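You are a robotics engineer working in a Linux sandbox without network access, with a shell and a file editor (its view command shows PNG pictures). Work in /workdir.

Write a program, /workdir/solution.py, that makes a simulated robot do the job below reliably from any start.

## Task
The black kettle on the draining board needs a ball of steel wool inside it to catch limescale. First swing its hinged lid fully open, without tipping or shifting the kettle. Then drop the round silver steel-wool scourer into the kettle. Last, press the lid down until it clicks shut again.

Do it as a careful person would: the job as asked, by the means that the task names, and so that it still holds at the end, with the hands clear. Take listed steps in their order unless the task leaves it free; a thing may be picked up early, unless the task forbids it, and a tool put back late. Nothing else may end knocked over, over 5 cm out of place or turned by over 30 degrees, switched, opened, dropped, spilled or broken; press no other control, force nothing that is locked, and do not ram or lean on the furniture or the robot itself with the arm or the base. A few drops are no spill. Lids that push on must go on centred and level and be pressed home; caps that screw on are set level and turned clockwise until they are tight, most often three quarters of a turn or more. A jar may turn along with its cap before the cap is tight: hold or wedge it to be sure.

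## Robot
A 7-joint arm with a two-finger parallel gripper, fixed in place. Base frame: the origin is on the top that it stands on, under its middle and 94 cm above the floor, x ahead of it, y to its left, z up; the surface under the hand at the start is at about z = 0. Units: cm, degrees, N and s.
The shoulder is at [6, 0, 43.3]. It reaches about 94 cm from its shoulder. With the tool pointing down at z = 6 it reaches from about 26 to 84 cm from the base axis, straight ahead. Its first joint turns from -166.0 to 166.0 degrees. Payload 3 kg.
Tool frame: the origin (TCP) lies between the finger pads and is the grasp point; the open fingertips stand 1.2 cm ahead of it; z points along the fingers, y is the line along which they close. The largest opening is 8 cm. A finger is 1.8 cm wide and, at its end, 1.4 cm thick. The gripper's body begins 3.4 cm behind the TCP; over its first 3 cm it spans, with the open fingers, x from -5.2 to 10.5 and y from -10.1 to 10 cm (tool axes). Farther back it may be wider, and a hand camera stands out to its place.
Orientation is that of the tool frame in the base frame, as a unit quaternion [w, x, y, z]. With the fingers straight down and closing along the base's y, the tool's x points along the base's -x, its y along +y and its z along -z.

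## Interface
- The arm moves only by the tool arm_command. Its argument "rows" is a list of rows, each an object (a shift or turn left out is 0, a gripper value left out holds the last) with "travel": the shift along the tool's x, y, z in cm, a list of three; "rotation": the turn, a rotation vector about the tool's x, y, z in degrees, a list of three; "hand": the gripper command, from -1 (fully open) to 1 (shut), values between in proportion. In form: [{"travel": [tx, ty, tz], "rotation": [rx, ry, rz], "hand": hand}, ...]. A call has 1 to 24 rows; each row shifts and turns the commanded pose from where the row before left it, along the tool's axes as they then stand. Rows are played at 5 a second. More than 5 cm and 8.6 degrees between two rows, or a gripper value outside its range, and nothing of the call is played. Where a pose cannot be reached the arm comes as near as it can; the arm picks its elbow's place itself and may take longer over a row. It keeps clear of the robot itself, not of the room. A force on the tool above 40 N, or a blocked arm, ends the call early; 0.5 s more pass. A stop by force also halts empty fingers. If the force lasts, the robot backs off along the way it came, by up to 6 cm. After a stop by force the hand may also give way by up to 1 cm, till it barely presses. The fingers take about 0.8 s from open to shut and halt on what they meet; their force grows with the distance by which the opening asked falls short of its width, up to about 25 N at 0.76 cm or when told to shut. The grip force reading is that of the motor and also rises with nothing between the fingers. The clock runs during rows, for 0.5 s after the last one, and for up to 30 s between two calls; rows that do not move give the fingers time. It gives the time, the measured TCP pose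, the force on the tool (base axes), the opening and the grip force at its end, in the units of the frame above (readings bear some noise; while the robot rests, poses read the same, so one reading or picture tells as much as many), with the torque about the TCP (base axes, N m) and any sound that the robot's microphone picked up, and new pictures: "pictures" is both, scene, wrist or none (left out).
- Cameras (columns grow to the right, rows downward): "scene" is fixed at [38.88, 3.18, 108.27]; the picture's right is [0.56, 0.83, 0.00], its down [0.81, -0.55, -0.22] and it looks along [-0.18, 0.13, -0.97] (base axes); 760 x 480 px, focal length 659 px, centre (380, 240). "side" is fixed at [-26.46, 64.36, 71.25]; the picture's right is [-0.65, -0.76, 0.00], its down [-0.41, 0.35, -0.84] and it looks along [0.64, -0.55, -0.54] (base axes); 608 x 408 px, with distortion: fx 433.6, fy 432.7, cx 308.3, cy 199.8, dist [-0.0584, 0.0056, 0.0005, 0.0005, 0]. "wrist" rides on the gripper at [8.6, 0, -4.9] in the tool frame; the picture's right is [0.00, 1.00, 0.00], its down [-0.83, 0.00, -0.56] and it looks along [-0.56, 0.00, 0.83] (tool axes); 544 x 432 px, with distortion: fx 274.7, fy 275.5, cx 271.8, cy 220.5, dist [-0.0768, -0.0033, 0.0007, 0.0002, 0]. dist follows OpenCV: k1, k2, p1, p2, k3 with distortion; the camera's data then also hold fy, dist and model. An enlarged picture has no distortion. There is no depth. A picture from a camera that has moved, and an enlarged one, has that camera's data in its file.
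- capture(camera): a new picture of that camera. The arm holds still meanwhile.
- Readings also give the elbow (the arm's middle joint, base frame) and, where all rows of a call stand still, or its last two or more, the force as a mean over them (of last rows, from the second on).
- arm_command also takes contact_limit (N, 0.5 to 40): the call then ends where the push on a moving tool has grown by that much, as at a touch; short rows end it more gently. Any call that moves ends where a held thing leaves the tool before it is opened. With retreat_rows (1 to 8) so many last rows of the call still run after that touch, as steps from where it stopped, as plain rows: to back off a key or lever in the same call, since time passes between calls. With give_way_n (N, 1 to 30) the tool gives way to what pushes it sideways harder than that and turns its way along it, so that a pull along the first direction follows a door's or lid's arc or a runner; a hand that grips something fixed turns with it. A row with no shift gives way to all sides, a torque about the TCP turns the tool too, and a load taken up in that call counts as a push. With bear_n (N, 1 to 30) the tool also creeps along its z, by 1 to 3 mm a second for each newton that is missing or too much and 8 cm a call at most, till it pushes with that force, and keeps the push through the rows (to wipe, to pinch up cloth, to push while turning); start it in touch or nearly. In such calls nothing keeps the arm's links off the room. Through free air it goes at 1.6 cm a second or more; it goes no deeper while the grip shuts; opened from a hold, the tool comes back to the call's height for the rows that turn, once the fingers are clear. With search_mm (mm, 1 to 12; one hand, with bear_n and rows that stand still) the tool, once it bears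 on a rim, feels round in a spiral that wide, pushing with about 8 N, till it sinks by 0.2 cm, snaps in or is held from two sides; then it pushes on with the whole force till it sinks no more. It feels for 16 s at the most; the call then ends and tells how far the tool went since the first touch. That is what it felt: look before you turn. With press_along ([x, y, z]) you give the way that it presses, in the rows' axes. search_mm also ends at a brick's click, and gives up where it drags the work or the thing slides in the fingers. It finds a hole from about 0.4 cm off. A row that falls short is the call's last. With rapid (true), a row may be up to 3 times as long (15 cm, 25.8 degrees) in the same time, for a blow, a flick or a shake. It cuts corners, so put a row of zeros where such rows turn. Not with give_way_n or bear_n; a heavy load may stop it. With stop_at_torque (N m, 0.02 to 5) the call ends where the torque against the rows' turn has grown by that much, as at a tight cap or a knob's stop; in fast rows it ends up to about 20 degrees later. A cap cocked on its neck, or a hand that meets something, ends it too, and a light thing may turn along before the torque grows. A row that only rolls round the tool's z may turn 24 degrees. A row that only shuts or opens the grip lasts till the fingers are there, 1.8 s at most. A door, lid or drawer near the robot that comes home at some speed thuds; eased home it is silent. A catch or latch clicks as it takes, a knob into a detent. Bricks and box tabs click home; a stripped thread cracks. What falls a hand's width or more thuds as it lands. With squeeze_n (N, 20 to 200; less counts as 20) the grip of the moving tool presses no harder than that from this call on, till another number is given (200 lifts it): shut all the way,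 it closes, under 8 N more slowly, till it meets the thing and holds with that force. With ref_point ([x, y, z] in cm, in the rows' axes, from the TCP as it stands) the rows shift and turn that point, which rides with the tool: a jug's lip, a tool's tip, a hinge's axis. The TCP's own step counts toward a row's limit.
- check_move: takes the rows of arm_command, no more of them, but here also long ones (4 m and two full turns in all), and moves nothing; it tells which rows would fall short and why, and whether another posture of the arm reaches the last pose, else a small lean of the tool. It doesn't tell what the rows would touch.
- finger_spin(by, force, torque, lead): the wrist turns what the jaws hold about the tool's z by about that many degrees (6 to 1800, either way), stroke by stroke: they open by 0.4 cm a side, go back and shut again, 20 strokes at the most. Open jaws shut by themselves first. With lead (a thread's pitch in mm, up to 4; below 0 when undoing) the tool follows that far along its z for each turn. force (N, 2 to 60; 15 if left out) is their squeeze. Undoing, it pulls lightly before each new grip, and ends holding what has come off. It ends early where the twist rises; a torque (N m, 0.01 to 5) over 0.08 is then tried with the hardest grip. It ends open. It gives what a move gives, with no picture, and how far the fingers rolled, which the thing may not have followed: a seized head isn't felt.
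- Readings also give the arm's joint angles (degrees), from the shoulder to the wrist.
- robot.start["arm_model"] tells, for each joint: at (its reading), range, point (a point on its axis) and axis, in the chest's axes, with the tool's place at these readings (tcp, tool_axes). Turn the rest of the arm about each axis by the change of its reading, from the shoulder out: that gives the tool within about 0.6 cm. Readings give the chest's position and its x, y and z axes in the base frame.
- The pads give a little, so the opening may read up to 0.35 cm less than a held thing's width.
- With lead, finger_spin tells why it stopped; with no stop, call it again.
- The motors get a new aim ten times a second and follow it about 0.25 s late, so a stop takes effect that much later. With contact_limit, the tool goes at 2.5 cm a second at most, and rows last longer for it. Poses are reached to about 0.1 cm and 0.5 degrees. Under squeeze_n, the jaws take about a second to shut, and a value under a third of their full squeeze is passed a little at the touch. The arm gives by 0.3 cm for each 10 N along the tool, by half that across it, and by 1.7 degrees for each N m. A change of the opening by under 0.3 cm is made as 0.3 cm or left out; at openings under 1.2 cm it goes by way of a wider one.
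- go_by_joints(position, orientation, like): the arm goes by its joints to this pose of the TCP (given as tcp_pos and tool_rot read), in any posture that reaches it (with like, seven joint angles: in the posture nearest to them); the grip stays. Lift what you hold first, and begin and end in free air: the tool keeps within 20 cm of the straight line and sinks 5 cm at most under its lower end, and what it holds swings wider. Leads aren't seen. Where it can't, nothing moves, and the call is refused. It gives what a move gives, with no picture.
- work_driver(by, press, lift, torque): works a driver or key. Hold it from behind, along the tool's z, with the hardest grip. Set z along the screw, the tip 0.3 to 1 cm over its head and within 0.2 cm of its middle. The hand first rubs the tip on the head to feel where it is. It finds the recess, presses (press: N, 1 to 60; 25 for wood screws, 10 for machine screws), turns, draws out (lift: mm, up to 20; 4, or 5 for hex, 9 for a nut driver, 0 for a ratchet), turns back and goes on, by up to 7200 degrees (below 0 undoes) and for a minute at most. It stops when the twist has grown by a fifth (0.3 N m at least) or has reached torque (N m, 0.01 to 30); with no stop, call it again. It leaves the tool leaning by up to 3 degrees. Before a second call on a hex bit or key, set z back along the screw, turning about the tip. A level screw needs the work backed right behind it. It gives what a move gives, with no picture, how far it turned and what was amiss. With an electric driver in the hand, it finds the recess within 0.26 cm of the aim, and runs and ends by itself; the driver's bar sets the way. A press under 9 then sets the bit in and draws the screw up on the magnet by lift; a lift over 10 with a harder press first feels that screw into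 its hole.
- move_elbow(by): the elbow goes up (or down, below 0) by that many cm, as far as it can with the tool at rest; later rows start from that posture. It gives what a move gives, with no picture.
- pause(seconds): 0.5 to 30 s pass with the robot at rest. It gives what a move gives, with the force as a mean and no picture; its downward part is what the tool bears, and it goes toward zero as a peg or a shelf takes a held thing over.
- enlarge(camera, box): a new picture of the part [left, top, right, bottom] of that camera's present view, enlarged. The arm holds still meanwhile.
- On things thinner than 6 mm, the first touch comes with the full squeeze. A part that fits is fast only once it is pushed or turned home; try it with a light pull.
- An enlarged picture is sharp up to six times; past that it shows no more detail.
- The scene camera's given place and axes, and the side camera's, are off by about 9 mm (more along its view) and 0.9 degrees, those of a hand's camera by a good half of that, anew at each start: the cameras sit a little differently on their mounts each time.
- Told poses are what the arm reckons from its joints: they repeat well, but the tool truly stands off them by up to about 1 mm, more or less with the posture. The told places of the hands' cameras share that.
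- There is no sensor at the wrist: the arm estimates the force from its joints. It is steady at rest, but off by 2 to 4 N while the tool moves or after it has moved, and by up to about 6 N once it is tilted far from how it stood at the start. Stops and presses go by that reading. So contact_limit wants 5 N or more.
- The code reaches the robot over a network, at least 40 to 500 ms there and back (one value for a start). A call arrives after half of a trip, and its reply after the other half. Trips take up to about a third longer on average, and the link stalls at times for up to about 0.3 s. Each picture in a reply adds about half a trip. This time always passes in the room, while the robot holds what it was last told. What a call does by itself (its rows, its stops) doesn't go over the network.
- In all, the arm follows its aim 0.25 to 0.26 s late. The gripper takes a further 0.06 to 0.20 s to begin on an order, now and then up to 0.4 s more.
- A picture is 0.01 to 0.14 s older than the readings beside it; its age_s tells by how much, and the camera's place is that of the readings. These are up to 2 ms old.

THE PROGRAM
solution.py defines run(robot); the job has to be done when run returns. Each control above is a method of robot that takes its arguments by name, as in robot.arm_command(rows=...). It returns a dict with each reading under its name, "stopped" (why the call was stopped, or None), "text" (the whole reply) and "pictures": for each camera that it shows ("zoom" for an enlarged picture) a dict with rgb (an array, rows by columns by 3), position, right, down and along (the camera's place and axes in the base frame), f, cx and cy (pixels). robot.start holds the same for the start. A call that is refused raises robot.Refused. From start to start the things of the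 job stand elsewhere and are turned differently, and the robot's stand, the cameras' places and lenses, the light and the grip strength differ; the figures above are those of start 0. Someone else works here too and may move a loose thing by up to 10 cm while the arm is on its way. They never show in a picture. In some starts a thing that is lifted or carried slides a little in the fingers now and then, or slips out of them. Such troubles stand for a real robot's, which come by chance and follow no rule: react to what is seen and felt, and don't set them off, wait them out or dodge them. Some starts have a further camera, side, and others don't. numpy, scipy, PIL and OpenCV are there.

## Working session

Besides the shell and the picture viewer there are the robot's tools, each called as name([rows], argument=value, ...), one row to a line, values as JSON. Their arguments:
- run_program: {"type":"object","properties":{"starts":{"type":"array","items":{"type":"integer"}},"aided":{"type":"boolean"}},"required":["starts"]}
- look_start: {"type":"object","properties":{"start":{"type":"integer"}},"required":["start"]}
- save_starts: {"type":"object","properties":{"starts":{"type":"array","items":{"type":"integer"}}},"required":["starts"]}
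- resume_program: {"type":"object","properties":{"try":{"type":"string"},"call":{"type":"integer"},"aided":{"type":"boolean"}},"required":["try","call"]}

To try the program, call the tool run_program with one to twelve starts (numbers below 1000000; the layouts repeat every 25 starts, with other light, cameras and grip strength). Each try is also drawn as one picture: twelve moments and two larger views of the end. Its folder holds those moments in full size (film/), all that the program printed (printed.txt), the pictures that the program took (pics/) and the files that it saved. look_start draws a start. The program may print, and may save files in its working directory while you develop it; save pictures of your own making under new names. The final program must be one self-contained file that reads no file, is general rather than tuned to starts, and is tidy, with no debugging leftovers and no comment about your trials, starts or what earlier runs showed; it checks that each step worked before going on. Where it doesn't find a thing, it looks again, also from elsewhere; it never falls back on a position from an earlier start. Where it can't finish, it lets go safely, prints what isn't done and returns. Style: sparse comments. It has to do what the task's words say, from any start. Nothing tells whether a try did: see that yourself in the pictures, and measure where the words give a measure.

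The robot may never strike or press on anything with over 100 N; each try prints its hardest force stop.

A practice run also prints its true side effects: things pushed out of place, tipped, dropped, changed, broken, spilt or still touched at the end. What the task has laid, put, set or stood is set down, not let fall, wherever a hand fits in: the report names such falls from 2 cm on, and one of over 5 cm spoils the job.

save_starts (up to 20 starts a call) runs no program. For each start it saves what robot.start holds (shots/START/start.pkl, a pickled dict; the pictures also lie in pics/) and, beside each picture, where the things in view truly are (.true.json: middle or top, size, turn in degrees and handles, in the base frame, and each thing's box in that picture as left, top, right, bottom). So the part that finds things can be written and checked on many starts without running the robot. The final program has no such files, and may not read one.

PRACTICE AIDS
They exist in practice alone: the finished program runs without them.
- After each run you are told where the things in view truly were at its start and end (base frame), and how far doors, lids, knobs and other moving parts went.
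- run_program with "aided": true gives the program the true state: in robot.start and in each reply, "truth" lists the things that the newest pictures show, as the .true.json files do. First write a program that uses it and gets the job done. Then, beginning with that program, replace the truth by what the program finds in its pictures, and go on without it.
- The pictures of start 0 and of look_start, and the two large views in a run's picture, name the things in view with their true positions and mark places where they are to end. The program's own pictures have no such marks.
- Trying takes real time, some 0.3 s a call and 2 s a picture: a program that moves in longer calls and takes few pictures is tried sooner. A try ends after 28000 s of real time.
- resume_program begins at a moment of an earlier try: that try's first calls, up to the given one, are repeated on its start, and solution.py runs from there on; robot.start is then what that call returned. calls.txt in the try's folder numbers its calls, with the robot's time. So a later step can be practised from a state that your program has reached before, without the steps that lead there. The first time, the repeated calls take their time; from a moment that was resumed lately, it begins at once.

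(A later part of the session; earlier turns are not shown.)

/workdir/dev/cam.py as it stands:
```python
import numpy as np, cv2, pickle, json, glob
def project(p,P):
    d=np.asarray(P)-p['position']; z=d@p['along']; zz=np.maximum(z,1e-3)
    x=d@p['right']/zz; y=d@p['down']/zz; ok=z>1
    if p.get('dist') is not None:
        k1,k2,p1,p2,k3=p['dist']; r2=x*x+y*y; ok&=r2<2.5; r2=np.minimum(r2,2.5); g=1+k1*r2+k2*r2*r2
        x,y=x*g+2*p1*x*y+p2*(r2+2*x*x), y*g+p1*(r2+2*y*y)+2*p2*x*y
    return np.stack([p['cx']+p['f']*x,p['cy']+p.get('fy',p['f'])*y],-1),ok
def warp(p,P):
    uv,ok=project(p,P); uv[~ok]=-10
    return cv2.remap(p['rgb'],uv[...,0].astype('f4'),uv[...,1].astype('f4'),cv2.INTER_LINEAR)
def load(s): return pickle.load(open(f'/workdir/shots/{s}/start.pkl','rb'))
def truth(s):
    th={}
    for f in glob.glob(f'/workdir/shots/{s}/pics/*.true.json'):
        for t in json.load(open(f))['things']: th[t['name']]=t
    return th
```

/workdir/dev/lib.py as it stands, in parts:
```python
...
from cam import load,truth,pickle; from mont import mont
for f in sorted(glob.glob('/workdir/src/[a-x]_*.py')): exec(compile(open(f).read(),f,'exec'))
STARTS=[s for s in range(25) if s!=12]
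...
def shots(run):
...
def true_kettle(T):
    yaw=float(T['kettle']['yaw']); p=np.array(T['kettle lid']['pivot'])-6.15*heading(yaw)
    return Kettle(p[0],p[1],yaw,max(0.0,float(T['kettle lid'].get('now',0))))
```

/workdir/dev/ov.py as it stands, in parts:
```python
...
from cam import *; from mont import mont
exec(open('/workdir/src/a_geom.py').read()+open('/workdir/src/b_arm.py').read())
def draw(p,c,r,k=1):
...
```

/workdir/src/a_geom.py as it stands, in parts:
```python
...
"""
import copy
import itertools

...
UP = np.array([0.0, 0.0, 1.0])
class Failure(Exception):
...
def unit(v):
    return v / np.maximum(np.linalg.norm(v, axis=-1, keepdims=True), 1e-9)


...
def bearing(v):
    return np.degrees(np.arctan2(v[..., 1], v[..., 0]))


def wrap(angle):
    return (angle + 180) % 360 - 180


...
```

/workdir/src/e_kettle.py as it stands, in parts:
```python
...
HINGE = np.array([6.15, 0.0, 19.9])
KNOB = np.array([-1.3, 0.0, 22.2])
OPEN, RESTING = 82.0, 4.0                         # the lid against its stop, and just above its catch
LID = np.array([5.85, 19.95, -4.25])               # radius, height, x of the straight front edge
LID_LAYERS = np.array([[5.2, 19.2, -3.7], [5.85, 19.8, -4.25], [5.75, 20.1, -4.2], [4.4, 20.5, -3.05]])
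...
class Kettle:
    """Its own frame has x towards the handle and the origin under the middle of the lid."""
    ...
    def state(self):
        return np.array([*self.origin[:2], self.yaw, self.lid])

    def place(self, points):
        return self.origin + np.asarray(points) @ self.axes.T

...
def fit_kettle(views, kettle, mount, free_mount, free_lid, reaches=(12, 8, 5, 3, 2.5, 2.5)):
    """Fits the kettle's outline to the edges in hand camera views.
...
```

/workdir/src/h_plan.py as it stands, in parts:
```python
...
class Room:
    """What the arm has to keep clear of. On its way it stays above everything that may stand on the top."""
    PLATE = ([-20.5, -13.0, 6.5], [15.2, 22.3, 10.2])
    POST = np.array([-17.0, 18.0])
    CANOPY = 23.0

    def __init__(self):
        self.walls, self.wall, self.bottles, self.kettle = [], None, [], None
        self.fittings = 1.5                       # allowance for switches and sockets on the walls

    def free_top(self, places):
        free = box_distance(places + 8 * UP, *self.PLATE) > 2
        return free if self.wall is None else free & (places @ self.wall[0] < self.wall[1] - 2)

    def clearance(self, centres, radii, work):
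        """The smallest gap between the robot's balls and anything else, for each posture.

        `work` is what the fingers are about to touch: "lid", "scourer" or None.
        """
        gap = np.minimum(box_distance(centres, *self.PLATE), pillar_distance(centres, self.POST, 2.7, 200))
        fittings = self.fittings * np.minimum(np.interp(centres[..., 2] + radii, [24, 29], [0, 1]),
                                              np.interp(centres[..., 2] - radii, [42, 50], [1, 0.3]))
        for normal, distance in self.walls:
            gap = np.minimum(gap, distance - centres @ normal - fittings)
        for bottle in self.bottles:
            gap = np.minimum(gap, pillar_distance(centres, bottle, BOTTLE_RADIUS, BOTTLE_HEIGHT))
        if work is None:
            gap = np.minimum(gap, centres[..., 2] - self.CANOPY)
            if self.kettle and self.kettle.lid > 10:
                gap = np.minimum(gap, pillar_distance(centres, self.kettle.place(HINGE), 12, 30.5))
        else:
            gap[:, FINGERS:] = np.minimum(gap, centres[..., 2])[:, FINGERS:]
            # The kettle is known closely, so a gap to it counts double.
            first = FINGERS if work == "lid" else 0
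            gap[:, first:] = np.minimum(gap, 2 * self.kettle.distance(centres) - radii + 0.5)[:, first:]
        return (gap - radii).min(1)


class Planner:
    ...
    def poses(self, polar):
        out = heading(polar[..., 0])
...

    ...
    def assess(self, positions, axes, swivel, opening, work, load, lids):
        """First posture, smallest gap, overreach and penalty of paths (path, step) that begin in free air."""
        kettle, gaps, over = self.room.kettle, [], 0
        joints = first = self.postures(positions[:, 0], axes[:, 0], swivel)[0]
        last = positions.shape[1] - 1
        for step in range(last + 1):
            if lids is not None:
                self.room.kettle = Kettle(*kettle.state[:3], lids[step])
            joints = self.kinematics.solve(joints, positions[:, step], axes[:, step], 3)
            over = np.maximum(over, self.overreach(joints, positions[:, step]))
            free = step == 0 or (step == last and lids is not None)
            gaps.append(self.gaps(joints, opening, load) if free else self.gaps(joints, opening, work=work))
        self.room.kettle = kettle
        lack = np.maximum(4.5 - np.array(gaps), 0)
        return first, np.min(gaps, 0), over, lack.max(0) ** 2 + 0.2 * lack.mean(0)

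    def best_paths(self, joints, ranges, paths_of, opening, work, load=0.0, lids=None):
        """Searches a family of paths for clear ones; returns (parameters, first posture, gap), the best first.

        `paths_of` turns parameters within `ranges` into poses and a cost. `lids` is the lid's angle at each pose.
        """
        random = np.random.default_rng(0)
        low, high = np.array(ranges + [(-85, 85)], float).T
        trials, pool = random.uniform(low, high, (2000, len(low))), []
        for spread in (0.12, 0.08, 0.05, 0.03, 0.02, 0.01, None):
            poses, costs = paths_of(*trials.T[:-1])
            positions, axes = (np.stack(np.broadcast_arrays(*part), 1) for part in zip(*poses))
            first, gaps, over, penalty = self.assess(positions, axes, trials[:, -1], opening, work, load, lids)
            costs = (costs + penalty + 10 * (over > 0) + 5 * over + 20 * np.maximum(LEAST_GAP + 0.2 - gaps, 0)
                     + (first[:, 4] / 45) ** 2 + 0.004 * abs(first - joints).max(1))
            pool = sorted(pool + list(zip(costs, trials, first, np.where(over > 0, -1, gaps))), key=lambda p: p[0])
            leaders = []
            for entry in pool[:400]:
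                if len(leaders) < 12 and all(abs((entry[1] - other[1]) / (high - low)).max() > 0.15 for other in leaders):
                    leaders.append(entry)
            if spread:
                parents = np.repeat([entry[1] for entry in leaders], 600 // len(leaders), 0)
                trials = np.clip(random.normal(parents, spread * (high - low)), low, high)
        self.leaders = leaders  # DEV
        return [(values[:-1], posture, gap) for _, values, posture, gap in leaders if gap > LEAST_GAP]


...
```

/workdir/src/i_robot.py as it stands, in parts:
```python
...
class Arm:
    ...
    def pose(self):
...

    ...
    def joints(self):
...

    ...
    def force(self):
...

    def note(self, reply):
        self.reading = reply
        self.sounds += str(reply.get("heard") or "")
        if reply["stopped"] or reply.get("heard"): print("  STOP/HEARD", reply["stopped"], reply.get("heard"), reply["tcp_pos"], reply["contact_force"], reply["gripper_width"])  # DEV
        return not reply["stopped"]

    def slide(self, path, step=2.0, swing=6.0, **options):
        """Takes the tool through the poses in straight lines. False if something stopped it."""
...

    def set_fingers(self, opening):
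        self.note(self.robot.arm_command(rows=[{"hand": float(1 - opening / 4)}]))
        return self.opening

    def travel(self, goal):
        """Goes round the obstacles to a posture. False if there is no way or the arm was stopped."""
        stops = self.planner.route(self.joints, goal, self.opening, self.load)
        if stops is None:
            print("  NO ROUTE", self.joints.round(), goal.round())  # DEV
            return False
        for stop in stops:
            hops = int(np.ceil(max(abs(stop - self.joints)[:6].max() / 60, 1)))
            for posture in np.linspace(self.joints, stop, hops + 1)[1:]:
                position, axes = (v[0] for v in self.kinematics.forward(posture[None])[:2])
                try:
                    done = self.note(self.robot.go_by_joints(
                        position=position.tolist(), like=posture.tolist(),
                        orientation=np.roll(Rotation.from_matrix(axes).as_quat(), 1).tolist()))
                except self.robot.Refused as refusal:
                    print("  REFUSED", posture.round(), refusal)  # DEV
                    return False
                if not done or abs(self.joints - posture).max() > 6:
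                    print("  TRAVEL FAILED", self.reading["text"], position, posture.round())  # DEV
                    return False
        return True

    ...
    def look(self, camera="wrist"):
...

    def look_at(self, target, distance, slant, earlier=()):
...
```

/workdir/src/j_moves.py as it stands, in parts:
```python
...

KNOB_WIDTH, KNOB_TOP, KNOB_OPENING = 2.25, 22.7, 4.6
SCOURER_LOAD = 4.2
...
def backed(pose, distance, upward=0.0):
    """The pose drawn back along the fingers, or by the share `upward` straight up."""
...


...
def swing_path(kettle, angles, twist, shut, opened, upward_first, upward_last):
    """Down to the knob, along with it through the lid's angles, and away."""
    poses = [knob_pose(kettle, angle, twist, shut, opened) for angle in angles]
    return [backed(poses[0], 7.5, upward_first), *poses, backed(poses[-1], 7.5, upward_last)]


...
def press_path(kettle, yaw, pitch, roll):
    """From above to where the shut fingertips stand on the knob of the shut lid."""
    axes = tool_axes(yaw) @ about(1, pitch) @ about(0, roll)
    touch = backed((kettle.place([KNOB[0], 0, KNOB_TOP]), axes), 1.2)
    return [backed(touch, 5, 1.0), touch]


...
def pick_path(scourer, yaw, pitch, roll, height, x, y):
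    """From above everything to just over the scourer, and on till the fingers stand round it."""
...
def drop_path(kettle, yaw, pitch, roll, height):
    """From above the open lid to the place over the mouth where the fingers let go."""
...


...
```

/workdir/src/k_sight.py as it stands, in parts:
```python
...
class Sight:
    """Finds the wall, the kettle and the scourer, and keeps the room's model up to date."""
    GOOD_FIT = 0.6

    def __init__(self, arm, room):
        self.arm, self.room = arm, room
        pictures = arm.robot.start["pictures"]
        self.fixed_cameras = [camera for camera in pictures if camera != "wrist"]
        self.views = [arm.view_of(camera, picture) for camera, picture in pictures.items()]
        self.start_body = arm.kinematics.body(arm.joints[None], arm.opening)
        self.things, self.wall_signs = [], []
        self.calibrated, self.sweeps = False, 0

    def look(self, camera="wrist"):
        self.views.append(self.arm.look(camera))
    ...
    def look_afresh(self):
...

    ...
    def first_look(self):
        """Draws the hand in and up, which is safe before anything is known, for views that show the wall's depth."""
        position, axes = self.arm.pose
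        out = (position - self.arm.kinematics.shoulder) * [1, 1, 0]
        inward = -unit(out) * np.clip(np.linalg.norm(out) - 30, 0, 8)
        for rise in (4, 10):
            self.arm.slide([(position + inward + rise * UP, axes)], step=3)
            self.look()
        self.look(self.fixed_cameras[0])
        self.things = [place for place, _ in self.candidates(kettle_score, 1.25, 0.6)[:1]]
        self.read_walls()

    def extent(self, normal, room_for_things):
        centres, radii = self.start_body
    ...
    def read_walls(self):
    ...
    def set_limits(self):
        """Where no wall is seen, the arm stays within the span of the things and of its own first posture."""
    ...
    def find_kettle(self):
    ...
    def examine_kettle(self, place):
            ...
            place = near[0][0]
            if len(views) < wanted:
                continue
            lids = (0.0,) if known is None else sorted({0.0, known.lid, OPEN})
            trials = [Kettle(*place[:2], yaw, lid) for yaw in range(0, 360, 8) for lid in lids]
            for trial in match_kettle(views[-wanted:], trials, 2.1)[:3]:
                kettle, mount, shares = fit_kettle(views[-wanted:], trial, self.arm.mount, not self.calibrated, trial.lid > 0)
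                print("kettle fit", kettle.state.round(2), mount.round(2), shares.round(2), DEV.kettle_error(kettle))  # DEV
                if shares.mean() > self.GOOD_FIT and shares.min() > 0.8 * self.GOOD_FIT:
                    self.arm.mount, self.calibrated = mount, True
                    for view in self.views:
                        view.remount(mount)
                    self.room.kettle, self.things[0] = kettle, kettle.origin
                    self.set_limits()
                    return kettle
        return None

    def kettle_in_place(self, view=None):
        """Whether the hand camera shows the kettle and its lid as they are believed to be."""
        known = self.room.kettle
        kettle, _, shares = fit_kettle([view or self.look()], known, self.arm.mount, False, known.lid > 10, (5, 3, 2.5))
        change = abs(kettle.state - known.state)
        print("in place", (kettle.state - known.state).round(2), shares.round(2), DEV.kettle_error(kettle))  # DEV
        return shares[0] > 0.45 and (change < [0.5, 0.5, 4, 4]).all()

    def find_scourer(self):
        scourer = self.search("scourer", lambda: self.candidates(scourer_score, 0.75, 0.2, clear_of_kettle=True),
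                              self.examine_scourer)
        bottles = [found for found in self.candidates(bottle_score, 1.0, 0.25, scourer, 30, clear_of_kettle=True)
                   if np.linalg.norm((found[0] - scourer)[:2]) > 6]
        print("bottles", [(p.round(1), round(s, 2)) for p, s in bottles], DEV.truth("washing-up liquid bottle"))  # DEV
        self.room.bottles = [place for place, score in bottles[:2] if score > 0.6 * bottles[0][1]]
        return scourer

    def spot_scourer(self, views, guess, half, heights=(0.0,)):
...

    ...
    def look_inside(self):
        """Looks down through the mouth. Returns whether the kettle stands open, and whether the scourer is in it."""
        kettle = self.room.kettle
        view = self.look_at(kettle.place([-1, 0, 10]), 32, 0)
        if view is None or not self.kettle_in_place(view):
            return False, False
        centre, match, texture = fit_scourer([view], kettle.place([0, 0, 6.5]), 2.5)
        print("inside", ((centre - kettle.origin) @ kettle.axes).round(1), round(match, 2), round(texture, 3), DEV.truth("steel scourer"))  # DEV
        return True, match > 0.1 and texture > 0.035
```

```bash
cd /workdir; cat > src/l_job.py <<'E'

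# ---------------------------------------------------------------- the job

class Job:
    TRIES = 5

    def __init__(self, robot):
        self.room = Room()
        self.arm = Arm(robot, self.room)
        self.planner = self.arm.planner
        self.sight = Sight(self.arm, self.room)
        self.picked_from = None

    def begin(self, plan, *details):
        """Plans a move, travels to where it begins and returns its parameters, or None."""
        for fittings in Room.FITTINGS:
            self.room.fittings = fittings
            for values, posture in plan(self.planner, self.arm.joints, *details)[:5]:
                print("plan", plan.__name__, values.round(1), posture.round(), DEV.gap(self.planner, values), fittings)  # DEV
                if self.arm.travel(posture):
                    return values
                if self.arm.load and not self.holds_scourer():
                    return None
        return None

    def holds_knob(self):
        return abs(self.arm.opening - KNOB_WIDTH) < 0.5

    def holds_scourer(self):
        return 2.0 < self.arm.opening < 7.0

    def lid_stands_open(self):
        return self.room.kettle.lid > OPEN - 3

    def find_kettle_again(self):
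        self.sight.look_afresh()
        self.sight.find_kettle()

    def swing_lid(self, goal):
        """Carries the lid by its knob to an angle and lets go. False if that didn't work out."""
        arm, angles = self.arm, np.linspace(self.room.kettle.lid, goal, 21)
        arm.set_fingers(KNOB_OPENING)
        grip = self.begin(plan_swing, angles[0], goal)
        if grip is None:
            raise Failure("the hand has no room to swing the lid")
        for share in (0.55, 1.0):
            in_place = self.sight.kettle_in_place()
            above, on_knob, *arc, away = swing_path(self.room.kettle, angles, *grip)
            stop = above[0] + share * (on_knob[0] - above[0]), on_knob[1]
            if not (in_place and arm.slide([stop], step=0.5, contact_limit=8)):
                arm.slide([above], step=1.0)
                return False
        arm.set_fingers(0)
        print("knob", arm.opening, arm.force, arm.joints.round())  # DEV
        done = 0
        while done < len(arc) and self.holds_knob() and arm.slide(arc[done:done + 5], step=0.6, swing=3):
            done += 5
            print("  arc", arm.opening, arm.force, (arm.pose[0] - arc[done - 1][0]).round(2), arm.joints.round())  # DEV
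        carried = done == len(arc) and self.holds_knob()
        arm.set_fingers(KNOB_OPENING)
        arm.slide([backed(arm.pose, KNOB_APPROACH, np.interp(done, [0, len(arc)], grip[-2:]))], step=1.0)
        if carried:
            self.room.kettle = self.room.kettle.with_lid(goal)
        return carried

    def open_lid(self):
        for _ in range(self.TRIES):
            if self.swing_lid(OPEN) and self.sight.look_inside() is not None:
                return
            self.find_kettle_again()
            if self.lid_stands_open():
                return
        raise Failure("the lid did not stay fully open")

    def pick_scourer(self):
        """Finds the scourer and lifts it. False if it wasn't where it had been seen or didn't come along."""
        arm = self.arm
        arm.set_fingers(8)
        scourer = self.sight.find_scourer()
        way = self.begin(plan_pick, scourer)
        if way is None:
            raise Failure("the hand has no room to reach the scourer")
        for stage in (1, 3, 4):
            path = pick_path(scourer, *way)
            reached = arm.slide([path[stage]], step=1.0, contact_limit=10)
            seen = self.sight.spot_scourer([self.sight.look()], scourer, 2.5) if reached else None
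            if seen is None or np.linalg.norm(seen - scourer) > 1.2:
                arm.slide([path[0]])
                return False
            scourer = seen
        top, *_, near, grasp = pick_path(scourer, *way)
        arm.slide([near], step=0.5)
        arm.slide([grasp], step=0.5, contact_limit=8)
        if np.linalg.norm(arm.pose[0] - grasp[0]) < 1.2:
            arm.set_fingers(0)
            print("grasp", arm.opening, arm.pose[0], arm.joints.round())  # DEV
        if self.holds_scourer() and arm.slide([near, top], step=1.5) and self.holds_scourer():
            arm.load, self.picked_from = SCOURER_LOAD, scourer
            return True
        if self.holds_scourer():
            arm.slide([near, grasp], step=0.6, contact_limit=8)
        arm.set_fingers(8)
        arm.slide([near, top] if arm.pose[0][2] < near[0][2] else [top])
        return False

    def carries_scourer(self):
        if not self.holds_scourer():
            self.arm.load = 0.0
        return self.arm.load > 0

    def put_scourer_back(self):
        way = self.begin(plan_pick, self.picked_from)
        if way is not None:
            top, *_, near, grasp = pick_path(self.picked_from, *way)
            self.arm.slide([near, grasp], step=0.6, contact_limit=8)
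            self.arm.set_fingers(8)
            self.arm.slide([near, top] if self.arm.pose[0][2] < near[0][2] else [top])

    def release_over_mouth(self):
        """Carries the scourer to the open kettle and lets go. It is put back where that can't be done."""
        arm = self.arm
        for _ in range(self.TRIES):
            way = self.begin(plan_drop)
            if way is not None and self.sight.kettle_in_place():
                top, *_, release = drop_path(self.room.kettle, *way)
                if arm.slide([release], step=0.6, contact_limit=8):
                    arm.set_fingers(8)
                arm.slide([top], step=1.5)
            if not self.carries_scourer():
                return
            self.find_kettle_again()
            if not self.lid_stands_open():
                break
        if self.carries_scourer():
            self.put_scourer_back()

    def scourer_inside(self):
        for _ in range(self.TRIES):
            inside = self.sight.look_inside()
            if inside is not None:
                return inside
            self.find_kettle_again()
            if not self.lid_stands_open():
                self.open_lid()
        return False

    def drop_scourer(self):
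        for _ in range(2 * self.TRIES):
            if self.pick_scourer():
                self.release_over_mouth()
                if self.carries_scourer():
                    break
                if self.scourer_inside():
                    return
            self.sight.look_afresh()
        raise Failure("the scourer did not get into the kettle")

    def press_lid(self):
        """Presses on the knob, a little harder at each step, until the catch clicks."""
        arm = self.arm
        arm.set_fingers(0)
        way = self.begin(plan_press)
        if way is None:
            raise Failure("the hand has no room to press the lid")
        if not self.sight.kettle_in_place():
            return False
        above, (touch, axes) = press_path(self.room.kettle, *way)
        if arm.slide([(touch + 0.9 * UP, axes)], step=0.5, contact_limit=8):
            at_rest = arm.force[2]
            for _ in range(12):
                if "click" in arm.sounds or arm.force[2] - at_rest > 30 or arm.pose[0][2] < touch[2] - 0.6:
                    break
                arm.nudge(-0.3 * UP)
                print("  press", (arm.pose[0] - touch).round(2), arm.force)  # DEV
        arm.slide([above], step=0.6)
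        return "click" in arm.sounds

    def close_lid(self):
        for _ in range(self.TRIES):
            if self.room.kettle.lid > AJAR:
                self.arm.sounds = ""
            if (self.room.kettle.lid <= AJAR or self.swing_lid(RESTING)) and self.press_lid():
                return
            self.find_kettle_again()
        raise Failure("the lid did not click shut")

    def give_up(self):
        """Sets down or lets go of whatever is held, and lifts the hand clear."""
        arm = self.arm
        with contextlib.suppress(Failure, arm.robot.Refused):
            if self.carries_scourer():
                self.put_scourer_back()
            if not self.carries_scourer():
                arm.set_fingers(max(arm.opening, KNOB_OPENING))
            position, axes = arm.pose
            arm.slide([(position + max(33 - position[2], 0) * UP, axes)], step=0.5, contact_limit=10)


def run(robot):
    DEV.begin(robot)  # DEV
    job = Job(robot)
    steps = {"opening the lid": job.open_lid, "dropping the scourer in": job.drop_scourer,
             "pressing the lid shut": job.close_lid}
    try:
        job.sight.first_look()
        job.sight.find_kettle()
        for name in list(steps):
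            print("==", name, job.arm.reading["clock"])  # DEV
            steps[name]()
            del steps[name]
    except (Failure, robot.Refused) as trouble:
        print(f"Not done: {', '.join(steps)} ({trouble}).")
        job.give_up()
    finally:  # DEV
        DEV.end(job)  # DEV
E
python3 - <<'E'
def sub(f,*pairs):
    f='/workdir/src/'+f; s=open(f).read()
    for a,b in zip(pairs[::2],pairs[1::2]):
        assert s.count(a)==1,(f,a,s.count(a)); s=s.replace(a,b)
    open(f,'w').write(s)
sub('a_geom.py',"import copy\n","import contextlib\nimport copy\n")
sub('e_kettle.py',"OPEN, RESTING = 82.0, 4.0                         # the lid against its stop, and just above its catch\n",
 "OPEN, AJAR, RESTING = 82.0, 10.0, 4.0              # the lid: against its stop, nearly down, just above its catch\n",
 "    def place(self, points):","    def with_lid(self, angle):\n        return Kettle(*self.state[:3], float(np.clip(angle, 0, OPEN)))\n\n    def place(self, points):")
sub('h_plan.py',"    CANOPY = 23.0\n","    CANOPY = 23.0\n    FITTINGS = (1.5, 0.2)                         # allowance for switches and sockets on the walls: ample, then tight\n",
 "        self.fittings = 1.5                       # allowance for switches and sockets on the walls\n","        self.fittings = self.FITTINGS[0]\n",
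 "self.kettle.lid > 10","self.kettle.lid > AJAR",
 "Kettle(*kettle.state[:3], lids[step])","kettle.with_lid(lids[step])",
 "[(values[:-1], posture, gap) for","[(values[:-1], posture) for",
 "returns (parameters, first posture, gap), the best first","returns their parameters and first postures, the best first")
sub('i_robot.py',"""    def set_fingers(self, opening):
        self.note(self.robot.arm_command(rows=[{"hand": float(1 - opening / 4)}]))
        return self.opening
""","""    def nudge(self, shift):
        self.note(self.robot.arm_command(rows=[{"travel": (shift @ self.pose[1]).tolist()}]))

    def set_fingers(self, opening):
        self.note(self.robot.arm_command(rows=[{"hand": float(np.clip(1 - opening / 4, -1, 1))}]))
""",
"""        return not reply["stopped"]
""","""        if reply["stopped"]:
            self.reading = self.robot.pause(seconds=0.5)
            self.sounds += str(self.reading.get("heard") or "")
        return not reply["stopped"]
""",
"except self.robot.Refused as refusal:\n                    print(\"  REFUSED\", posture.round(), refusal)  # DEV","except self.robot.Refused:\n                    print(\"  REFUSED\", posture.round(), sys.exc_info()[1])  # DEV")
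sub('j_moves.py',"KNOB_WIDTH, KNOB_TOP, KNOB_OPENING = 2.25, 22.7, 4.6","KNOB_WIDTH, KNOB_TOP, KNOB_OPENING, KNOB_APPROACH = 2.25, 22.7, 4.6, 7.5",
 "backed(poses[0], 7.5,","backed(poses[0], KNOB_APPROACH,","backed(poses[-1], 7.5,","backed(poses[-1], KNOB_APPROACH,","backed(touch, 5, 1.0)","backed(touch, 8, 1.0)")
s=open('/workdir/src/k_sight.py').read()
old=s[s.index("    def kettle_in_place"):s.index("    def find_scourer")]
sub('k_sight.py',old,'''    def kettle_in_place(self, view=None):
        """Whether the hand camera shows the kettle and its lid about as they are believed to be; refines its place."""
        known = self.room.kettle
        kettle, _, shares = fit_kettle([view or self.look()], known, self.arm.mount, False, known.lid > AJAR, (5, 3, 2.5))
        print("in place", (kettle.state - known.state).round(2), shares.round(2), DEV.kettle_error(kettle))  # DEV
        if shares[0] < 0.75 * self.good_fit or (abs(kettle.state - known.state) > [0.5, 0.5, 4, 3]).any():
            return False
        self.room.kettle = kettle.with_lid(known.lid)
        return True

''',
 "    GOOD_FIT = 0.6\n","",
 "        self.calibrated, self.sweeps = False, 0\n","        self.calibrated, self.sweeps = False, 0\n        self.good_fit = 0.6                       # share of the kettle's outline that has to lie on edges\n",
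 "shares.mean() > self.GOOD_FIT and shares.min() > 0.8 * self.GOOD_FIT","shares.mean() > self.good_fit and shares.min() > 0.8 * self.good_fit",
 "self.room.kettle, self.things[0] = kettle, kettle.origin\n                    self.set_limits()\n                    return kettle\n",
 "self.room.kettle, self.things[0] = kettle.with_lid(kettle.lid), kettle.origin\n                    self.set_limits()\n                    return kettle\n            self.good_fit = max(self.good_fit - 0.03, 0.45)\n",
 '''Returns whether the kettle stands open, and whether the scourer is in it."""
        kettle = self.room.kettle
        view = self.look_at(kettle.place([-1, 0, 10]), 32, 0)
        if view is None or not self.kettle_in_place(view):
            return False, False
''','''Whether the scourer is in there, or None if the kettle isn't as expected."""
        view = self.look_at(self.room.kettle.place([-1, 0, 10]), 32, 0)
        if view is None or not self.kettle_in_place(view):
            return None
        kettle = self.room.kettle
''',"return True, match > 0.1","return match > 0.1",
 "                self.read_walls()\n        return kettle\n","                self.read_walls()\n")
E
cat > dev/mk.py <<'E'
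import sys,glob,re
src=''.join(open(f).read().rstrip('\n')+'\n\n' for f in sorted(glob.glob('/workdir/src/[a-x]_*.py'))).rstrip()+'\n'
if sys.argv[1:]==['final']:
    src=''.join(l for l in src.splitlines(True) if '# DEV' not in l)
else:
    src=''.join(l.replace('print(','DEV.log(') if '# DEV' in l else l for l in src.splitlines(True))
    src+=open('/workdir/dev/devkit.py').read()+''.join(open(f).read() for f in sys.argv[1:])
compile(src,'solution.py','exec')
open('/workdir/solution.py','w').write(src)
E
cat > dev/devkit.py <<'E'

import pickle, time, sys
class Dev:
    T={}; shots=[]; lines=[]; aided=False
    def log(s,*a): s.lines.append(' '.join(str(x) for x in a))
    def things(s,r):
        t=r.get('truth') or []
        if isinstance(t,dict): t=t.get('things',t)
        s.T.update({x['name']:x for x in t})
    def begin(s,robot): s.things(robot.start); s.robot=robot
    def gap(s,planner,values): return [round(float(e[3]),1) for e in planner.leaders if np.allclose(e[1][:-1],values)][0]
    def shot(s,arm,cam,r):
        s.things(r); k=arm.planner.room.kettle; s.log('  shot',len(s.shots),cam,arm.reading['clock']) if 0 else None
        s.shots.append(dict(tag=len(s.lines),cam=cam,pic=r['pictures'][cam],reading={k:v for k,v in arm.reading.items() if k not in('pictures','truth')},truth=dict(s.T),mount=arm.mount,load=arm.load,kettle=None if k is None else k.state))
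    def truth(s,n): return f"{s.T.get(n,{}).get('centre')} #{len(s.shots)-1}"
    def kettle_error(s,k):
        if 'kettle lid' not in s.T or 'kettle' not in s.T: return f'#{len(s.shots)-1}'
        return f"err {((k.place(HINGE)-s.T['kettle lid']['pivot'])@k.axes)[:2].round(2)} {wrap(k.yaw-s.T['kettle']['yaw']):.1f} lid {s.T['kettle lid']['now']} #{len(s.shots)-1}"
    def end(s,job):
        s.log('cpu',round(time.process_time()),'clock',job.arm.reading['clock'],'pictures',len(s.shots))
        open('log.txt','w').write('\n'.join(s.lines)+'\n')
        pickle.dump(dict(start=dict(s.robot.start),shots=s.shots),open('shots.pkl','wb'))
DEV=Dev()
E
cd dev; python3 mk.py; cat t_plan.py; df -h /workdir | tail -1; nproc
```

```text
from lib import *
import time
TT={s:truth(s) for s in STARTS}
for f in RUNS:
    d=pickle.load(open(f,'rb')); s=int(f.split('start')[1].split('/')[0]); TT[s%25].update(d['shots'][-1]['truth'])
def setup(s):
    T=TT[s]; d=load(s); K=Kinematics(d); room=Room(); n=heading(float(WALL[s][0])); a=np.cross(UP,n); k=true_kettle(T); sc=np.array(T['steel scourer']['centre']); q=np.array(d['joint angles'])
    c,r=K.body(q[None],8)
    room.walls=[(n,WALL[s][1]-0.3)]+[(b,max(25,(c[0]@b+r).max()+3.5,k.origin@b+22,sc@b+22)) for b in (a,-a)]
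    room.fittings=float(__import__("os").environ.get("FIT",1.5)); room.kettle=k; room.bottles=[np.array(T[n]['centre']) for n in T if n=='washing-up liquid bottle']
    return Planner(K,room),room,k,sc,q
if __name__=='__main__':
  for s in ([int(a) for a in sys.argv[1:]] or STARTS):
    P,room,k,sc,q=setup(s); t=time.time(); o=[]
    def step(name,plans,fmt,load=0):
        global q
        for i,(x,post,g) in enumerate(plans):
            r=P.route(q,post,8,load)
            if r is not None: o.append(f'{name} r{len(r)} {fmt(x)} g{g:.1f} q5 {post[4]:.0f}'+(f' #{i}' if i else '')); q=post; return
        o.append(f'{name} FAIL{len(plans)}')
    lean=lambda R:round(float(np.degrees(np.arccos(min(1,-R[2,2])))))
    step('open',plan_swing(P,q,0,82),lambda g:g.round().astype(int))
    room.kettle=Kettle(*k.state[:3],82); q=q.copy()
    v=P.viewpoints(q,k.place([-1,0,10]),32,0)
    if v:
        q=v[0]; p,R=P.kinematics.forward(q[None])[:2]; o.append(f'top {((p[0]+R[0]@CAMERA_AT-k.origin)@k.axes).round()}')
    else: o.append('top FAIL')
    step('pick',plan_pick(P,q,sc),lambda g:g.round().astype(int))
    step('drop',plan_drop(P,q),lambda g:g.round().astype(int),4.2)
    room.kettle=k
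    step('press',plan_press(P,q),lambda g:g.round().astype(int))
    print(s,' | '.join(o),f't{time.time()-t:.1f}',flush=True)
/dev/vda        252G  2.1G   80G   3% /
2
```

```bash
cd /workdir; cat >> dev/sub.py <<'E'
def sub(f,*pairs):
    f='/workdir/src/'+f; s=open(f).read()
    for a,b in zip(pairs[::2],pairs[1::2]):
        assert s.count(a)==1,(f,a,s.count(a)); s=s.replace(a,b)
    open(f,'w').write(s)
def between(f,a,b):
    s=open('/workdir/src/'+f).read(); i=s.index(a); return s[i:s.index(b,i)]
E
cd dev; python3 - <<'E'
from sub import *
sub('l_job.py',between('l_job.py',"        done = 0\n","        if carried:"),'''        carried = self.holds_knob() and arm.slide(arc, step=0.6, swing=3) and self.holds_knob()
        print("  arc", arm.opening, arm.force, (arm.pose[0] - arc[-1][0]).round(2), arm.joints.round())  # DEV
        arm.set_fingers(KNOB_OPENING)
        arm.slide([away if carried else backed(arm.pose, KNOB_APPROACH, np.mean(grip[-2:]))], step=1.0)
''')
sub('h_plan.py')
E
sed -i 's/for i,(x,post,g) in enumerate(plans):/for i,(x,post) in enumerate(plans):\n            g=[e[3] for e in P.leaders if np.allclose(e[1][:-1],x)][0]/' t_plan.py
python3 - <<'E'
s=open('lib.py').read()
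s=s.replace("""    yaw=float(T['kettle']['yaw']); p=""","""    if 'kettle lid' in T and T['kettle lid'].get('now',0)<5:
        L=T['kettle lid']; c=np.array(L['centre']); v=(np.array(L['pivot'])-c)+(np.array(T['kettle']['handles'][0])-np.array(L['handles'][0]))
        c=c-0.3*unit(v*[1,1,0]); return Kettle(c[0],c[1],float(bearing(v)))
    yaw=float(T['kettle']['yaw']); p=""")
open('lib.py','w').write(s)
E
python3 mk.py; python3 t_plan.py 2>&1 | cut -c1-260
```

```text
0 open r1 [  0   1 -48   1   1] g3.4 q5 -7 | top [-0. -0. 45.] | pick r1 [45 -1  0 30 -1  0] g4.4 q5 1 | drop r2 [-13 -19  -4  23] g3.5 q5 -2 | press r1 [129   0   0] g7.5 q5 -5 t9.2
1 open r1 [180  14  79   0   0] g2.5 q5 17 | top [-1. -1. 45.] | pick r1 [132   0   0  31  -1   1] g4.8 q5 1 | drop r1 [  3 -19   1  23] g3.5 q5 -13 | press r1 [180   0   0] g5.5 q5 -8 t7.7
2 open r1 [  0   4 -56   1   1] g3.3 q5 7 | top [-2. -1. 43.] | pick r2 [71 -1  1 31 -4  0] g5.2 q5 1 | drop r2 [ 16 -22  -3  23] g3.5 q5 -16 | press r1 [-70  -1   0] g7.5 q5 3 t9.4
3 open r1 [  0  -1 -85   1   1] g2.1 q5 -12 | top [ 0. -1. 44.] | pick r1 [115   1   0  31   1   0] g4.6 q5 4 | drop r1 [ -1 -18  -1  23] g3.5 q5 0 | press r1 [-47   0   0] g7.5 q5 3 t8.2
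4 open r2 [  0  -3 -54   0   1] g3.4 q5 1 | top [-2.  1. 45.] | pick r1 [-139    0    0   30    0    1] g4.5 q5 6 | drop r2 [  3 -19   4  23] g3.5 q5 11 | press r1 [152   0   0] g5.6 q5 -0 t8.9
5 open r3 [180  -1  91   0   1] g1.8 q5 -8 | top [-1. -1. 45.] | pick r2 [-139  -19   -5   31    0   -1] g2.6 q5 3 | drop r3 [148 -24   9  26] g3.4 q5 21 | press r1 [-26   0   0] g5.5 q5 6 t9.5
6 open r1 [  0   2 -69   1   0] g2.7 q5 6 | top [-2.  1. 48.] | pick r2 [75  5  5 37 -2 -3] g1.5 q5 -14 | drop r2 [180   2  -4  26] g3.4 q5 0 | press r1 [134  -1   0] g7.0 q5 -0 t9.3
7 open r2 [180  -3  56   1   1] g3.2 q5 -13 | top [-0. -1. 45.] | pick r2 [106   0   0  30   0   0] g4.5 q5 -0 | drop r3 [-180    2    1   26] g3.4 q5 17 | press r1 [-45  -3   0] g4.3 q5 8 t10.3
8 open r1 [204   0  59   0   1] g2.1 q5 -28 | top [-0. -1. 43.] | pick r2 [79  1  0 30 -1  3] g4.5 q5 3 | drop r2 [ -1 -19   0  23] g3.5 q5 0 | press r1 [180   0   0] g6.5 q5 -3 t9.0
9 open r1 [180  -9  55   0   1] g3.3 q5 -0 | top [-1. -1. 43.] | pick FAIL0 | drop r1 [-180    2  -10   26] g3.2 q5 -17 | press r1 [68 -4 -2] g4.8 q5 -12 t7.9
10 open r3 [ -7  28 -64   0   1] g2.4 q5 26 | top [-1. -1. 44.] | pick r3 [-97   0   0  30   0  -1] g4.5 q5 3 | drop r3 [141 -15  15  26] g3.3 q5 -31 | press r2 [-45  -5   0] g4.1 q5 -4 t10.2
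11 open r2 [  0   0 -51   1   1] g3.4 q5 15 | top [-2. -1. 44.] | pick r1 [75  0  0 31  2  0] g4.7 q5 -1 | drop r2 [  8 -20   6  23] g3.5 q5 4 | press r1 [70  0  0] g7.5 q5 -6 t9.0
13 open FAIL0 | top [-1.  0. 44.] | pick r1 [-89 -16   1  33   4   2] g3.2 q5 3 | drop r2 [158   8  24  29] g3.1 q5 -12 | press r2 [  0 -15   1] g3.4 q5 -3 t9.8
14 open r2 [187   2  56   1   1] g3.0 q5 -38 | top [-0. -0. 45.] | pick r1 [96 -1  0 31  0  0] g4.8 q5 -5 | drop r1 [-179    2    3   27] g3.4 q5 -2 | press r1 [-52   0   0] g6.6 q5 -0 t8.5
15 open r2 [ 10   9 -58   0   1] g2.9 q5 -20 | top [-1. -1. 43.] | pick r3 [-45  -3   4  35   1   5] g3.9 q5 -9 | drop r3 [ -5 -21  23  24] g3.4 q5 41 | press r1 [-60   3  -2] g7.5 q5 4 t10.5
16 open r2 [  0  11 -71   0   1] g2.7 q5 23 | top [-2.  0. 43.] | pick r1 [-114  -10   -3   35   -3    2] g4.2 q5 -6 | drop r1 [  5 -22 -19  24] g3.4 q5 -4 | press r1 [28  7  3] g5.8 q5 4 t8.9
17 open r2 [  0  -1 -85   0   1] g2.2 q5 -7 | top [-1. -1. 45.] | pick r1 [151 -13   1  31  -1  -2] g3.6 q5 -6 | drop r2 [  3 -21  -6  24] g3.5 q5 -12 | press r1 [-10   0   0] g7.5 q5 3 t9.1
18 open r1 [179   4  55   1   1] g3.4 q5 -12 | top [-1. -1. 45.] | pick r1 [82  0  0 30  0  0] g4.5 q5 -2 | drop r2 [-180    2    1   26] g3.4 q5 3 | press r1 [-18   0   0] g5.1 q5 7 t8.3
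19 open FAIL0 | top [-3. -1. 42.] | pick r1 [-124    0   -1   30    0    0] g4.5 q5 -1 | drop r1 [ 19 -20   0  23] g3.5 q5 1 | press r1 [-39   1   5] g5.5 q5 9 t7.6
20 open r1 [181   1  72   1   0] g2.6 q5 17 | top [ 0.  1. 44.] | pick r2 [-21   3   3  33  -4  -3] g3.7 q5 15 | drop r2 [ -1 -18   2  23] g3.5 q5 -6 | press r1 [-102    0    0] g7.5 q5 -0 t9.0
21 open r4 [175 -14  53   1   0] g2.2 q5 42 | top [-2.  0. 43.] | pick r1 [39 14 -1 30  5 -2] g4.3 q5 -11 | drop r1 [143 -26   7  26] g3.4 q5 5 | press r1 [-66   2   0] g5.2 q5 7 t7.8
22 open r3 [180  -6  88   0   0] g2.0 q5 50 | top [-2. -1. 44.] | pick r1 [40  2 -2 30 -1  3] g4.2 q5 2 | drop r2 [-180    8   -3   27] g2.5 q5 -13 | press r2 [-90 -11   1] g3.4 q5 -4 t9.7
23 open r1 [  0   4 -66   1   1] g2.7 q5 4 | top [-2. -0. 43.] | pick r1 [50  1  0 30 -1  1] g4.5 q5 -0 | drop r1 [-164  -25    8   24] g3.4 q5 -9 | press r1 [147   1   0] g7.5 q5 8 t7.4
24 open r1 [  0  16 -70   1   0] g2.7 q5 27 | top [-1. -1. 43.] | pick r3 [78  1  0 30  1  0] g4.5 q5 4 | drop r4 [-180    1  -17   27] g3.4 q5 -20 | press r1 [-85   8   0] g5.0 q5 47 t8.4
```

run_program(starts=[113,119,122,105,121,109], aided=true)

```text
start 113: the program ran to its end; ended at 187 s after 78 calls; force stops 0; side effects: none; picture: runs/012_start113/film.png
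truly, at the start (base frame, cm): kettle lid middle [34.9, 21.5, 19.9], turned to -0.0 degrees (shut 0.0, open 82.0); steel scourer middle [2.6, 29.5, 1.8], turned -25.0 degrees; kettle middle [32.8, 19.6, 9.8], turned -136.0 degrees; kitchen light switch middle [43.5, 39.1, 34.1], turned to 5.0 degrees (shut -5.0, open 5.0); washing-up liquid bottle flip lid middle [16.6, 53.9, 20.6], turned to 176.0 degrees (shut 0.0, open 185.0)
truly, at the end (base frame, cm): kettle lid middle [34.9, 21.6, 19.9], turned to -0.0 degrees (shut 0.0, open 82.0); steel scourer middle [32.7, 21.4, 6.0], turned -3.0 degrees; kettle middle [32.9, 19.6, 9.8], turned -135.0 degrees; kitchen light switch middle [43.5, 39.1, 34.1], turned to 5.0 degrees (shut -5.0, open 5.0); kettle switch middle [24.4, 24.8, 2.2], turned to 0.0 degrees (shut 0.0, open 14.0); washing-up liquid bottle flip lid middle [16.6, 53.9, 20.6], turned to 176.0 degrees (shut 0.0, open 185.0); washing-up liquid bottle cap middle [16.3, 56.8, 20.3], turned 6.0 degrees
truly, parts that move: kettle lid turns from 0 (shut) to 82 (open) degrees: -0 at the start, -0 to 82 on the way, -0 at the end; kitchen light switch turns from -5 (shut) to 5 (open) degrees: 5 at the start, 5 to 5 on the way, 5 at the end; washing-up liquid bottle flip lid turns from 0 (shut) to 185 (open) degrees: 176 at the start, 176 to 176 on the way, 176 at the end; kettle switch turns from 0 (shut) to 14 (open) degrees: -0 at the start, -0 to -0 on the way, 0 at the end

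start 119: the program ran to its end; ended at 154 s after 82 calls; force stops 0; side effects: none; picture: runs/012_start119/film.png
truly, at the start (base frame, cm): kettle lid middle [29.0, 17.8, 19.9], turned to -0.0 degrees (shut 0.0, open 82.0); steel scourer middle [8.2, 34.9, 1.8], turned 2.0 degrees; kettle middle [30.0, 15.2, 9.8], turned -67.0 degrees; kitchen light switch middle [43.5, 39.1, 34.1], turned to 5.0 degrees (shut -5.0, open 5.0)
truly, at the end (base frame, cm): kettle lid middle [29.0, 17.8, 19.9], turned to -0.0 degrees (shut 0.0, open 82.0); steel scourer middle [29.1, 17.9, 6.0], turned -98.0 degrees; kettle middle [30.1, 15.2, 9.8], turned -66.0 degrees; kitchen light switch middle [43.5, 39.1, 34.1], turned to 5.0 degrees (shut -5.0, open 5.0); kettle switch middle [22.2, 9.1, 2.2], turned to 0.0 degrees (shut 0.0, open 14.0)
truly, parts that move: kettle lid turns from 0 (shut) to 82 (open) degrees: -0 at the start, -0 to 82 on the way, -0 at the end; kitchen light switch turns from -5 (shut) to 5 (open) degrees: 5 at the start, 5 to 5 on the way, 5 at the end; kettle switch turns from 0 (shut) to 14 (open) degrees: -0 at the start, -0 to -0 on the way, 0 at the end; washing-up liquid bottle flip lid turns from 0 (shut) to 185 (open) degrees: 176 at the start, 176 to 176 on the way, 176 at the end

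start 122: the program ran to its end; ended at 80 s after 45 calls; force stops 0; side effects: none; picture: runs/012_start122/film.png
truly, at the start (base frame, cm): kettle lid middle [7.6, -33.9, 19.9], turned to -0.0 degrees (shut 0.0, open 82.0); steel scourer middle [53.6, 4.4, 1.8], turned 144.0 degrees; kettle middle [7.7, -31.1, 9.8], turned 90.0 degrees; kitchen light switch middle [29.1, -43.5, 34.1], turned to 5.0 degrees (shut -5.0, open 5.0)
truly, at the end (base frame, cm): kettle lid middle [7.7, -28.9, 25.6], turned to 82.0 degrees (shut 0.0, open 82.0); steel scourer middle [53.6, 4.4, 1.8], turned 144.0 degrees; kettle middle [7.7, -31.0, 9.8], turned 90.0 degrees; kitchen light switch middle [29.1, -43.5, 34.1], turned to 5.0 degrees (shut -5.0, open 5.0)
truly, parts that move: kettle lid turns from 0 (shut) to 82 (open) degrees: -0 at the start, -0 to 82 on the way, 82 at the end; kitchen light switch turns from -5 (shut) to 5 (open) degrees: 5 at the start, 5 to 5 on the way, 5 at the end; kettle switch turns from 0 (shut) to 14 (open) degrees: -0 at the start, -0 to -0 on the way, 0 at the end; washing-up liquid bottle flip lid turns from 0 (shut) to 185 (open) degrees: 176 at the start, 176 to 176 on the way, 176 at the end
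Not done: dropping the scourer in, pressing the lid shut (the scourer was not found).

start 105: the program ran to its end; ended at 171 s after 79 calls; force stops 0; side effects: none; picture: runs/012_start105/film.png
truly, at the start (base frame, cm): kettle lid middle [40.4, -2.9, 19.9], turned to -0.0 degrees (shut 0.0, open 82.0); steel scourer middle [15.7, 28.3, 1.8], turned -131.0 degrees; kettle middle [37.6, -3.4, 9.8], turned -170.0 degrees; washing-up liquid bottle flip lid middle [49.2, 25.7, 20.6], turned to 176.0 degrees (shut 0.0, open 185.0); washing-up liquid bottle cap middle [51.0, 27.9, 20.3], turned -39.0 degrees; washing-up liquid bottle middle [51.0, 27.9, 10.2], turned -39.0 degrees
truly, at the end (base frame, cm): kettle lid middle [40.4, -2.9, 19.9], turned to -0.0 degrees (shut 0.0, open 82.0); steel scourer middle [39.6, -5.0, 5.9], turned -168.0 degrees; kettle middle [37.6, -3.3, 9.8], turned -171.0 degrees; kitchen light switch middle [58.4, -3.1, 34.1], turned to 5.0 degrees (shut -5.0, open 5.0); washing-up liquid bottle flip lid middle [49.2, 25.7, 20.6], turned to 176.0 degrees (shut 0.0, open 185.0); kettle switch middle [33.7, 5.8, 2.2], turned to 0.0 degrees (shut 0.0, open 14.0); washing-up liquid bottle cap middle [51.0, 27.9, 20.3], turned -39.0 degrees; washing-up liquid bottle middle [51.0, 27.9, 10.2], turned -39.0 degrees
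truly, parts that move: kettle lid turns from 0 (shut) to 82 (open) degrees: -0 at the start, -0 to 82 on the way, -0 at the end; washing-up liquid bottle flip lid turns from 0 (shut) to 185 (open) degrees: 176 at the start, 176 to 176 on the way, 176 at the end; kitchen light switch turns from -5 (shut) to 5 (open) degrees: 5 at the start, 5 to 5 on the way, 5 at the end; kettle switch turns from 0 (shut) to 14 (open) degrees: -0 at the start, -0 to -0 on the way, 0 at the end; tap lever turns from 0 (shut) to 26 (open) degrees: -0 at the start, -0 to -0 on the way, -0 at the end; tap spout turns from -75 (shut) to 75 (open) degrees: -27.8 at the start, -27.8 to -27.8 on the way, -27.8 at the end

start 121: the program ran to its end; ended at 195 s after 102 calls; force stops 0; side effects: none; picture: runs/012_start121/film.png
truly, at the start (base frame, cm): kettle lid middle [7.6, -30.6, 19.9], turned to -0.0 degrees (shut 0.0, open 82.0); steel scourer middle [28.0, 9.0, 1.8], turned -77.0 degrees; kettle middle [4.8, -30.1, 9.8], turned 171.0 degrees; kitchen light switch middle [29.1, -43.5, 34.1], turned to 5.0 degrees (shut -5.0, open 5.0); washing-up liquid bottle flip lid middle [33.4, -16.6, 20.6], turned to 176.0 degrees (shut 0.0, open 185.0); washing-up liquid bottle cap middle [36.3, -16.3, 20.3], turned -84.0 degrees; washing-up liquid bottle middle [36.3, -16.3, 10.2], turned -84.0 degrees
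truly, at the end (base frame, cm): kettle lid middle [7.7, -30.6, 19.9], turned to -0.0 degrees (shut 0.0, open 82.0); steel scourer middle [4.9, -31.4, 6.0], turned 114.0 degrees; kettle middle [5.0, -30.1, 9.8], turned 170.0 degrees; kitchen light switch middle [29.1, -43.5, 34.1], turned to 5.0 degrees (shut -5.0, open 5.0); washing-up liquid bottle flip lid middle [33.4, -16.6, 20.6], turned to 176.0 degrees (shut 0.0, open 185.0); kettle switch middle [4.3, -20.2, 2.2], turned to 0.0 degrees (shut 0.0, open 14.0); washing-up liquid bottle cap middle [36.3, -16.3, 20.3], turned -84.0 degrees; washing-up liquid bottle middle [36.3, -16.3, 10.2], turned -84.0 degrees
truly, parts that move: kettle lid turns from 0 (shut) to 82 (open) degrees: -0 at the start, -0 to 82 on the way, -0 at the end; kitchen light switch turns from -5 (shut) to 5 (open) degrees: 5 at the start, 5 to 5 on the way, 5 at the end; washing-up liquid bottle flip lid turns from 0 (shut) to 185 (open) degrees: 176 at the start, 176 to 176 on the way, 176 at the end; kettle switch turns from 0 (shut) to 14 (open) degrees: -0 at the start, -0 to -0 on the way, 0 at the end

start 109: the program ran to its end; ended at 72 s after 38 calls; force stops 0; side effects: none; picture: runs/012_start109/film.png
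truly, at the start (base frame, cm): kettle lid middle [3.0, -31.3, 19.9], turned to -0.0 degrees (shut 0.0, open 82.0); steel scourer middle [27.8, -29.1, 1.8], turned 1.0 degrees; kettle middle [1.6, -33.7, 9.8], turned -118.0 degrees; kitchen light switch middle [30.1, -31.4, 34.1], turned to 5.0 degrees (shut -5.0, open 5.0); washing-up liquid bottle flip lid middle [29.9, -1.9, 20.6], turned to 176.0 degrees (shut 0.0, open 185.0); washing-up liquid bottle cap middle [31.7, 0.3, 20.3], turned -39.0 degrees
truly, at the end (base frame, cm): kettle lid middle [0.6, -35.7, 25.6], turned to 82.0 degrees (shut 0.0, open 82.0); steel scourer middle [27.8, -29.1, 1.8], turned 1.0 degrees; kettle middle [1.6, -33.8, 9.8], turned -119.0 degrees; kitchen light switch middle [30.1, -31.4, 34.1], turned to 5.0 degrees (shut -5.0, open 5.0); washing-up liquid bottle flip lid middle [29.9, -1.9, 20.6], turned to 176.0 degrees (shut 0.0, open 185.0); washing-up liquid bottle cap middle [31.7, 0.3, 20.3], turned -39.0 degrees; washing-up liquid bottle middle [31.7, 0.3, 10.2], turned -39.0 degrees; kettle switch middle [-8.0, -31.3, 2.2], turned to 0.0 degrees (shut 0.0, open 14.0)
truly, parts that move: kettle lid turns from 0 (shut) to 82 (open) degrees: -0 at the start, -0 to 82 on the way, 82 at the end; kitchen light switch turns from -5 (shut) to 5 (open) degrees: 5 at the start, 5 to 5 on the way, 5 at the end; washing-up liquid bottle flip lid turns from 0 (shut) to 185 (open) degrees: 176 at the start, 176 to 176 on the way, 176 at the end; kettle switch turns from 0 (shut) to 14 (open) degrees: -0 at the start, -0 to -0 on the way, 0 at the end
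Not done: dropping the scourer in, pressing the lid shut (the hand has no room to reach the scourer).
```

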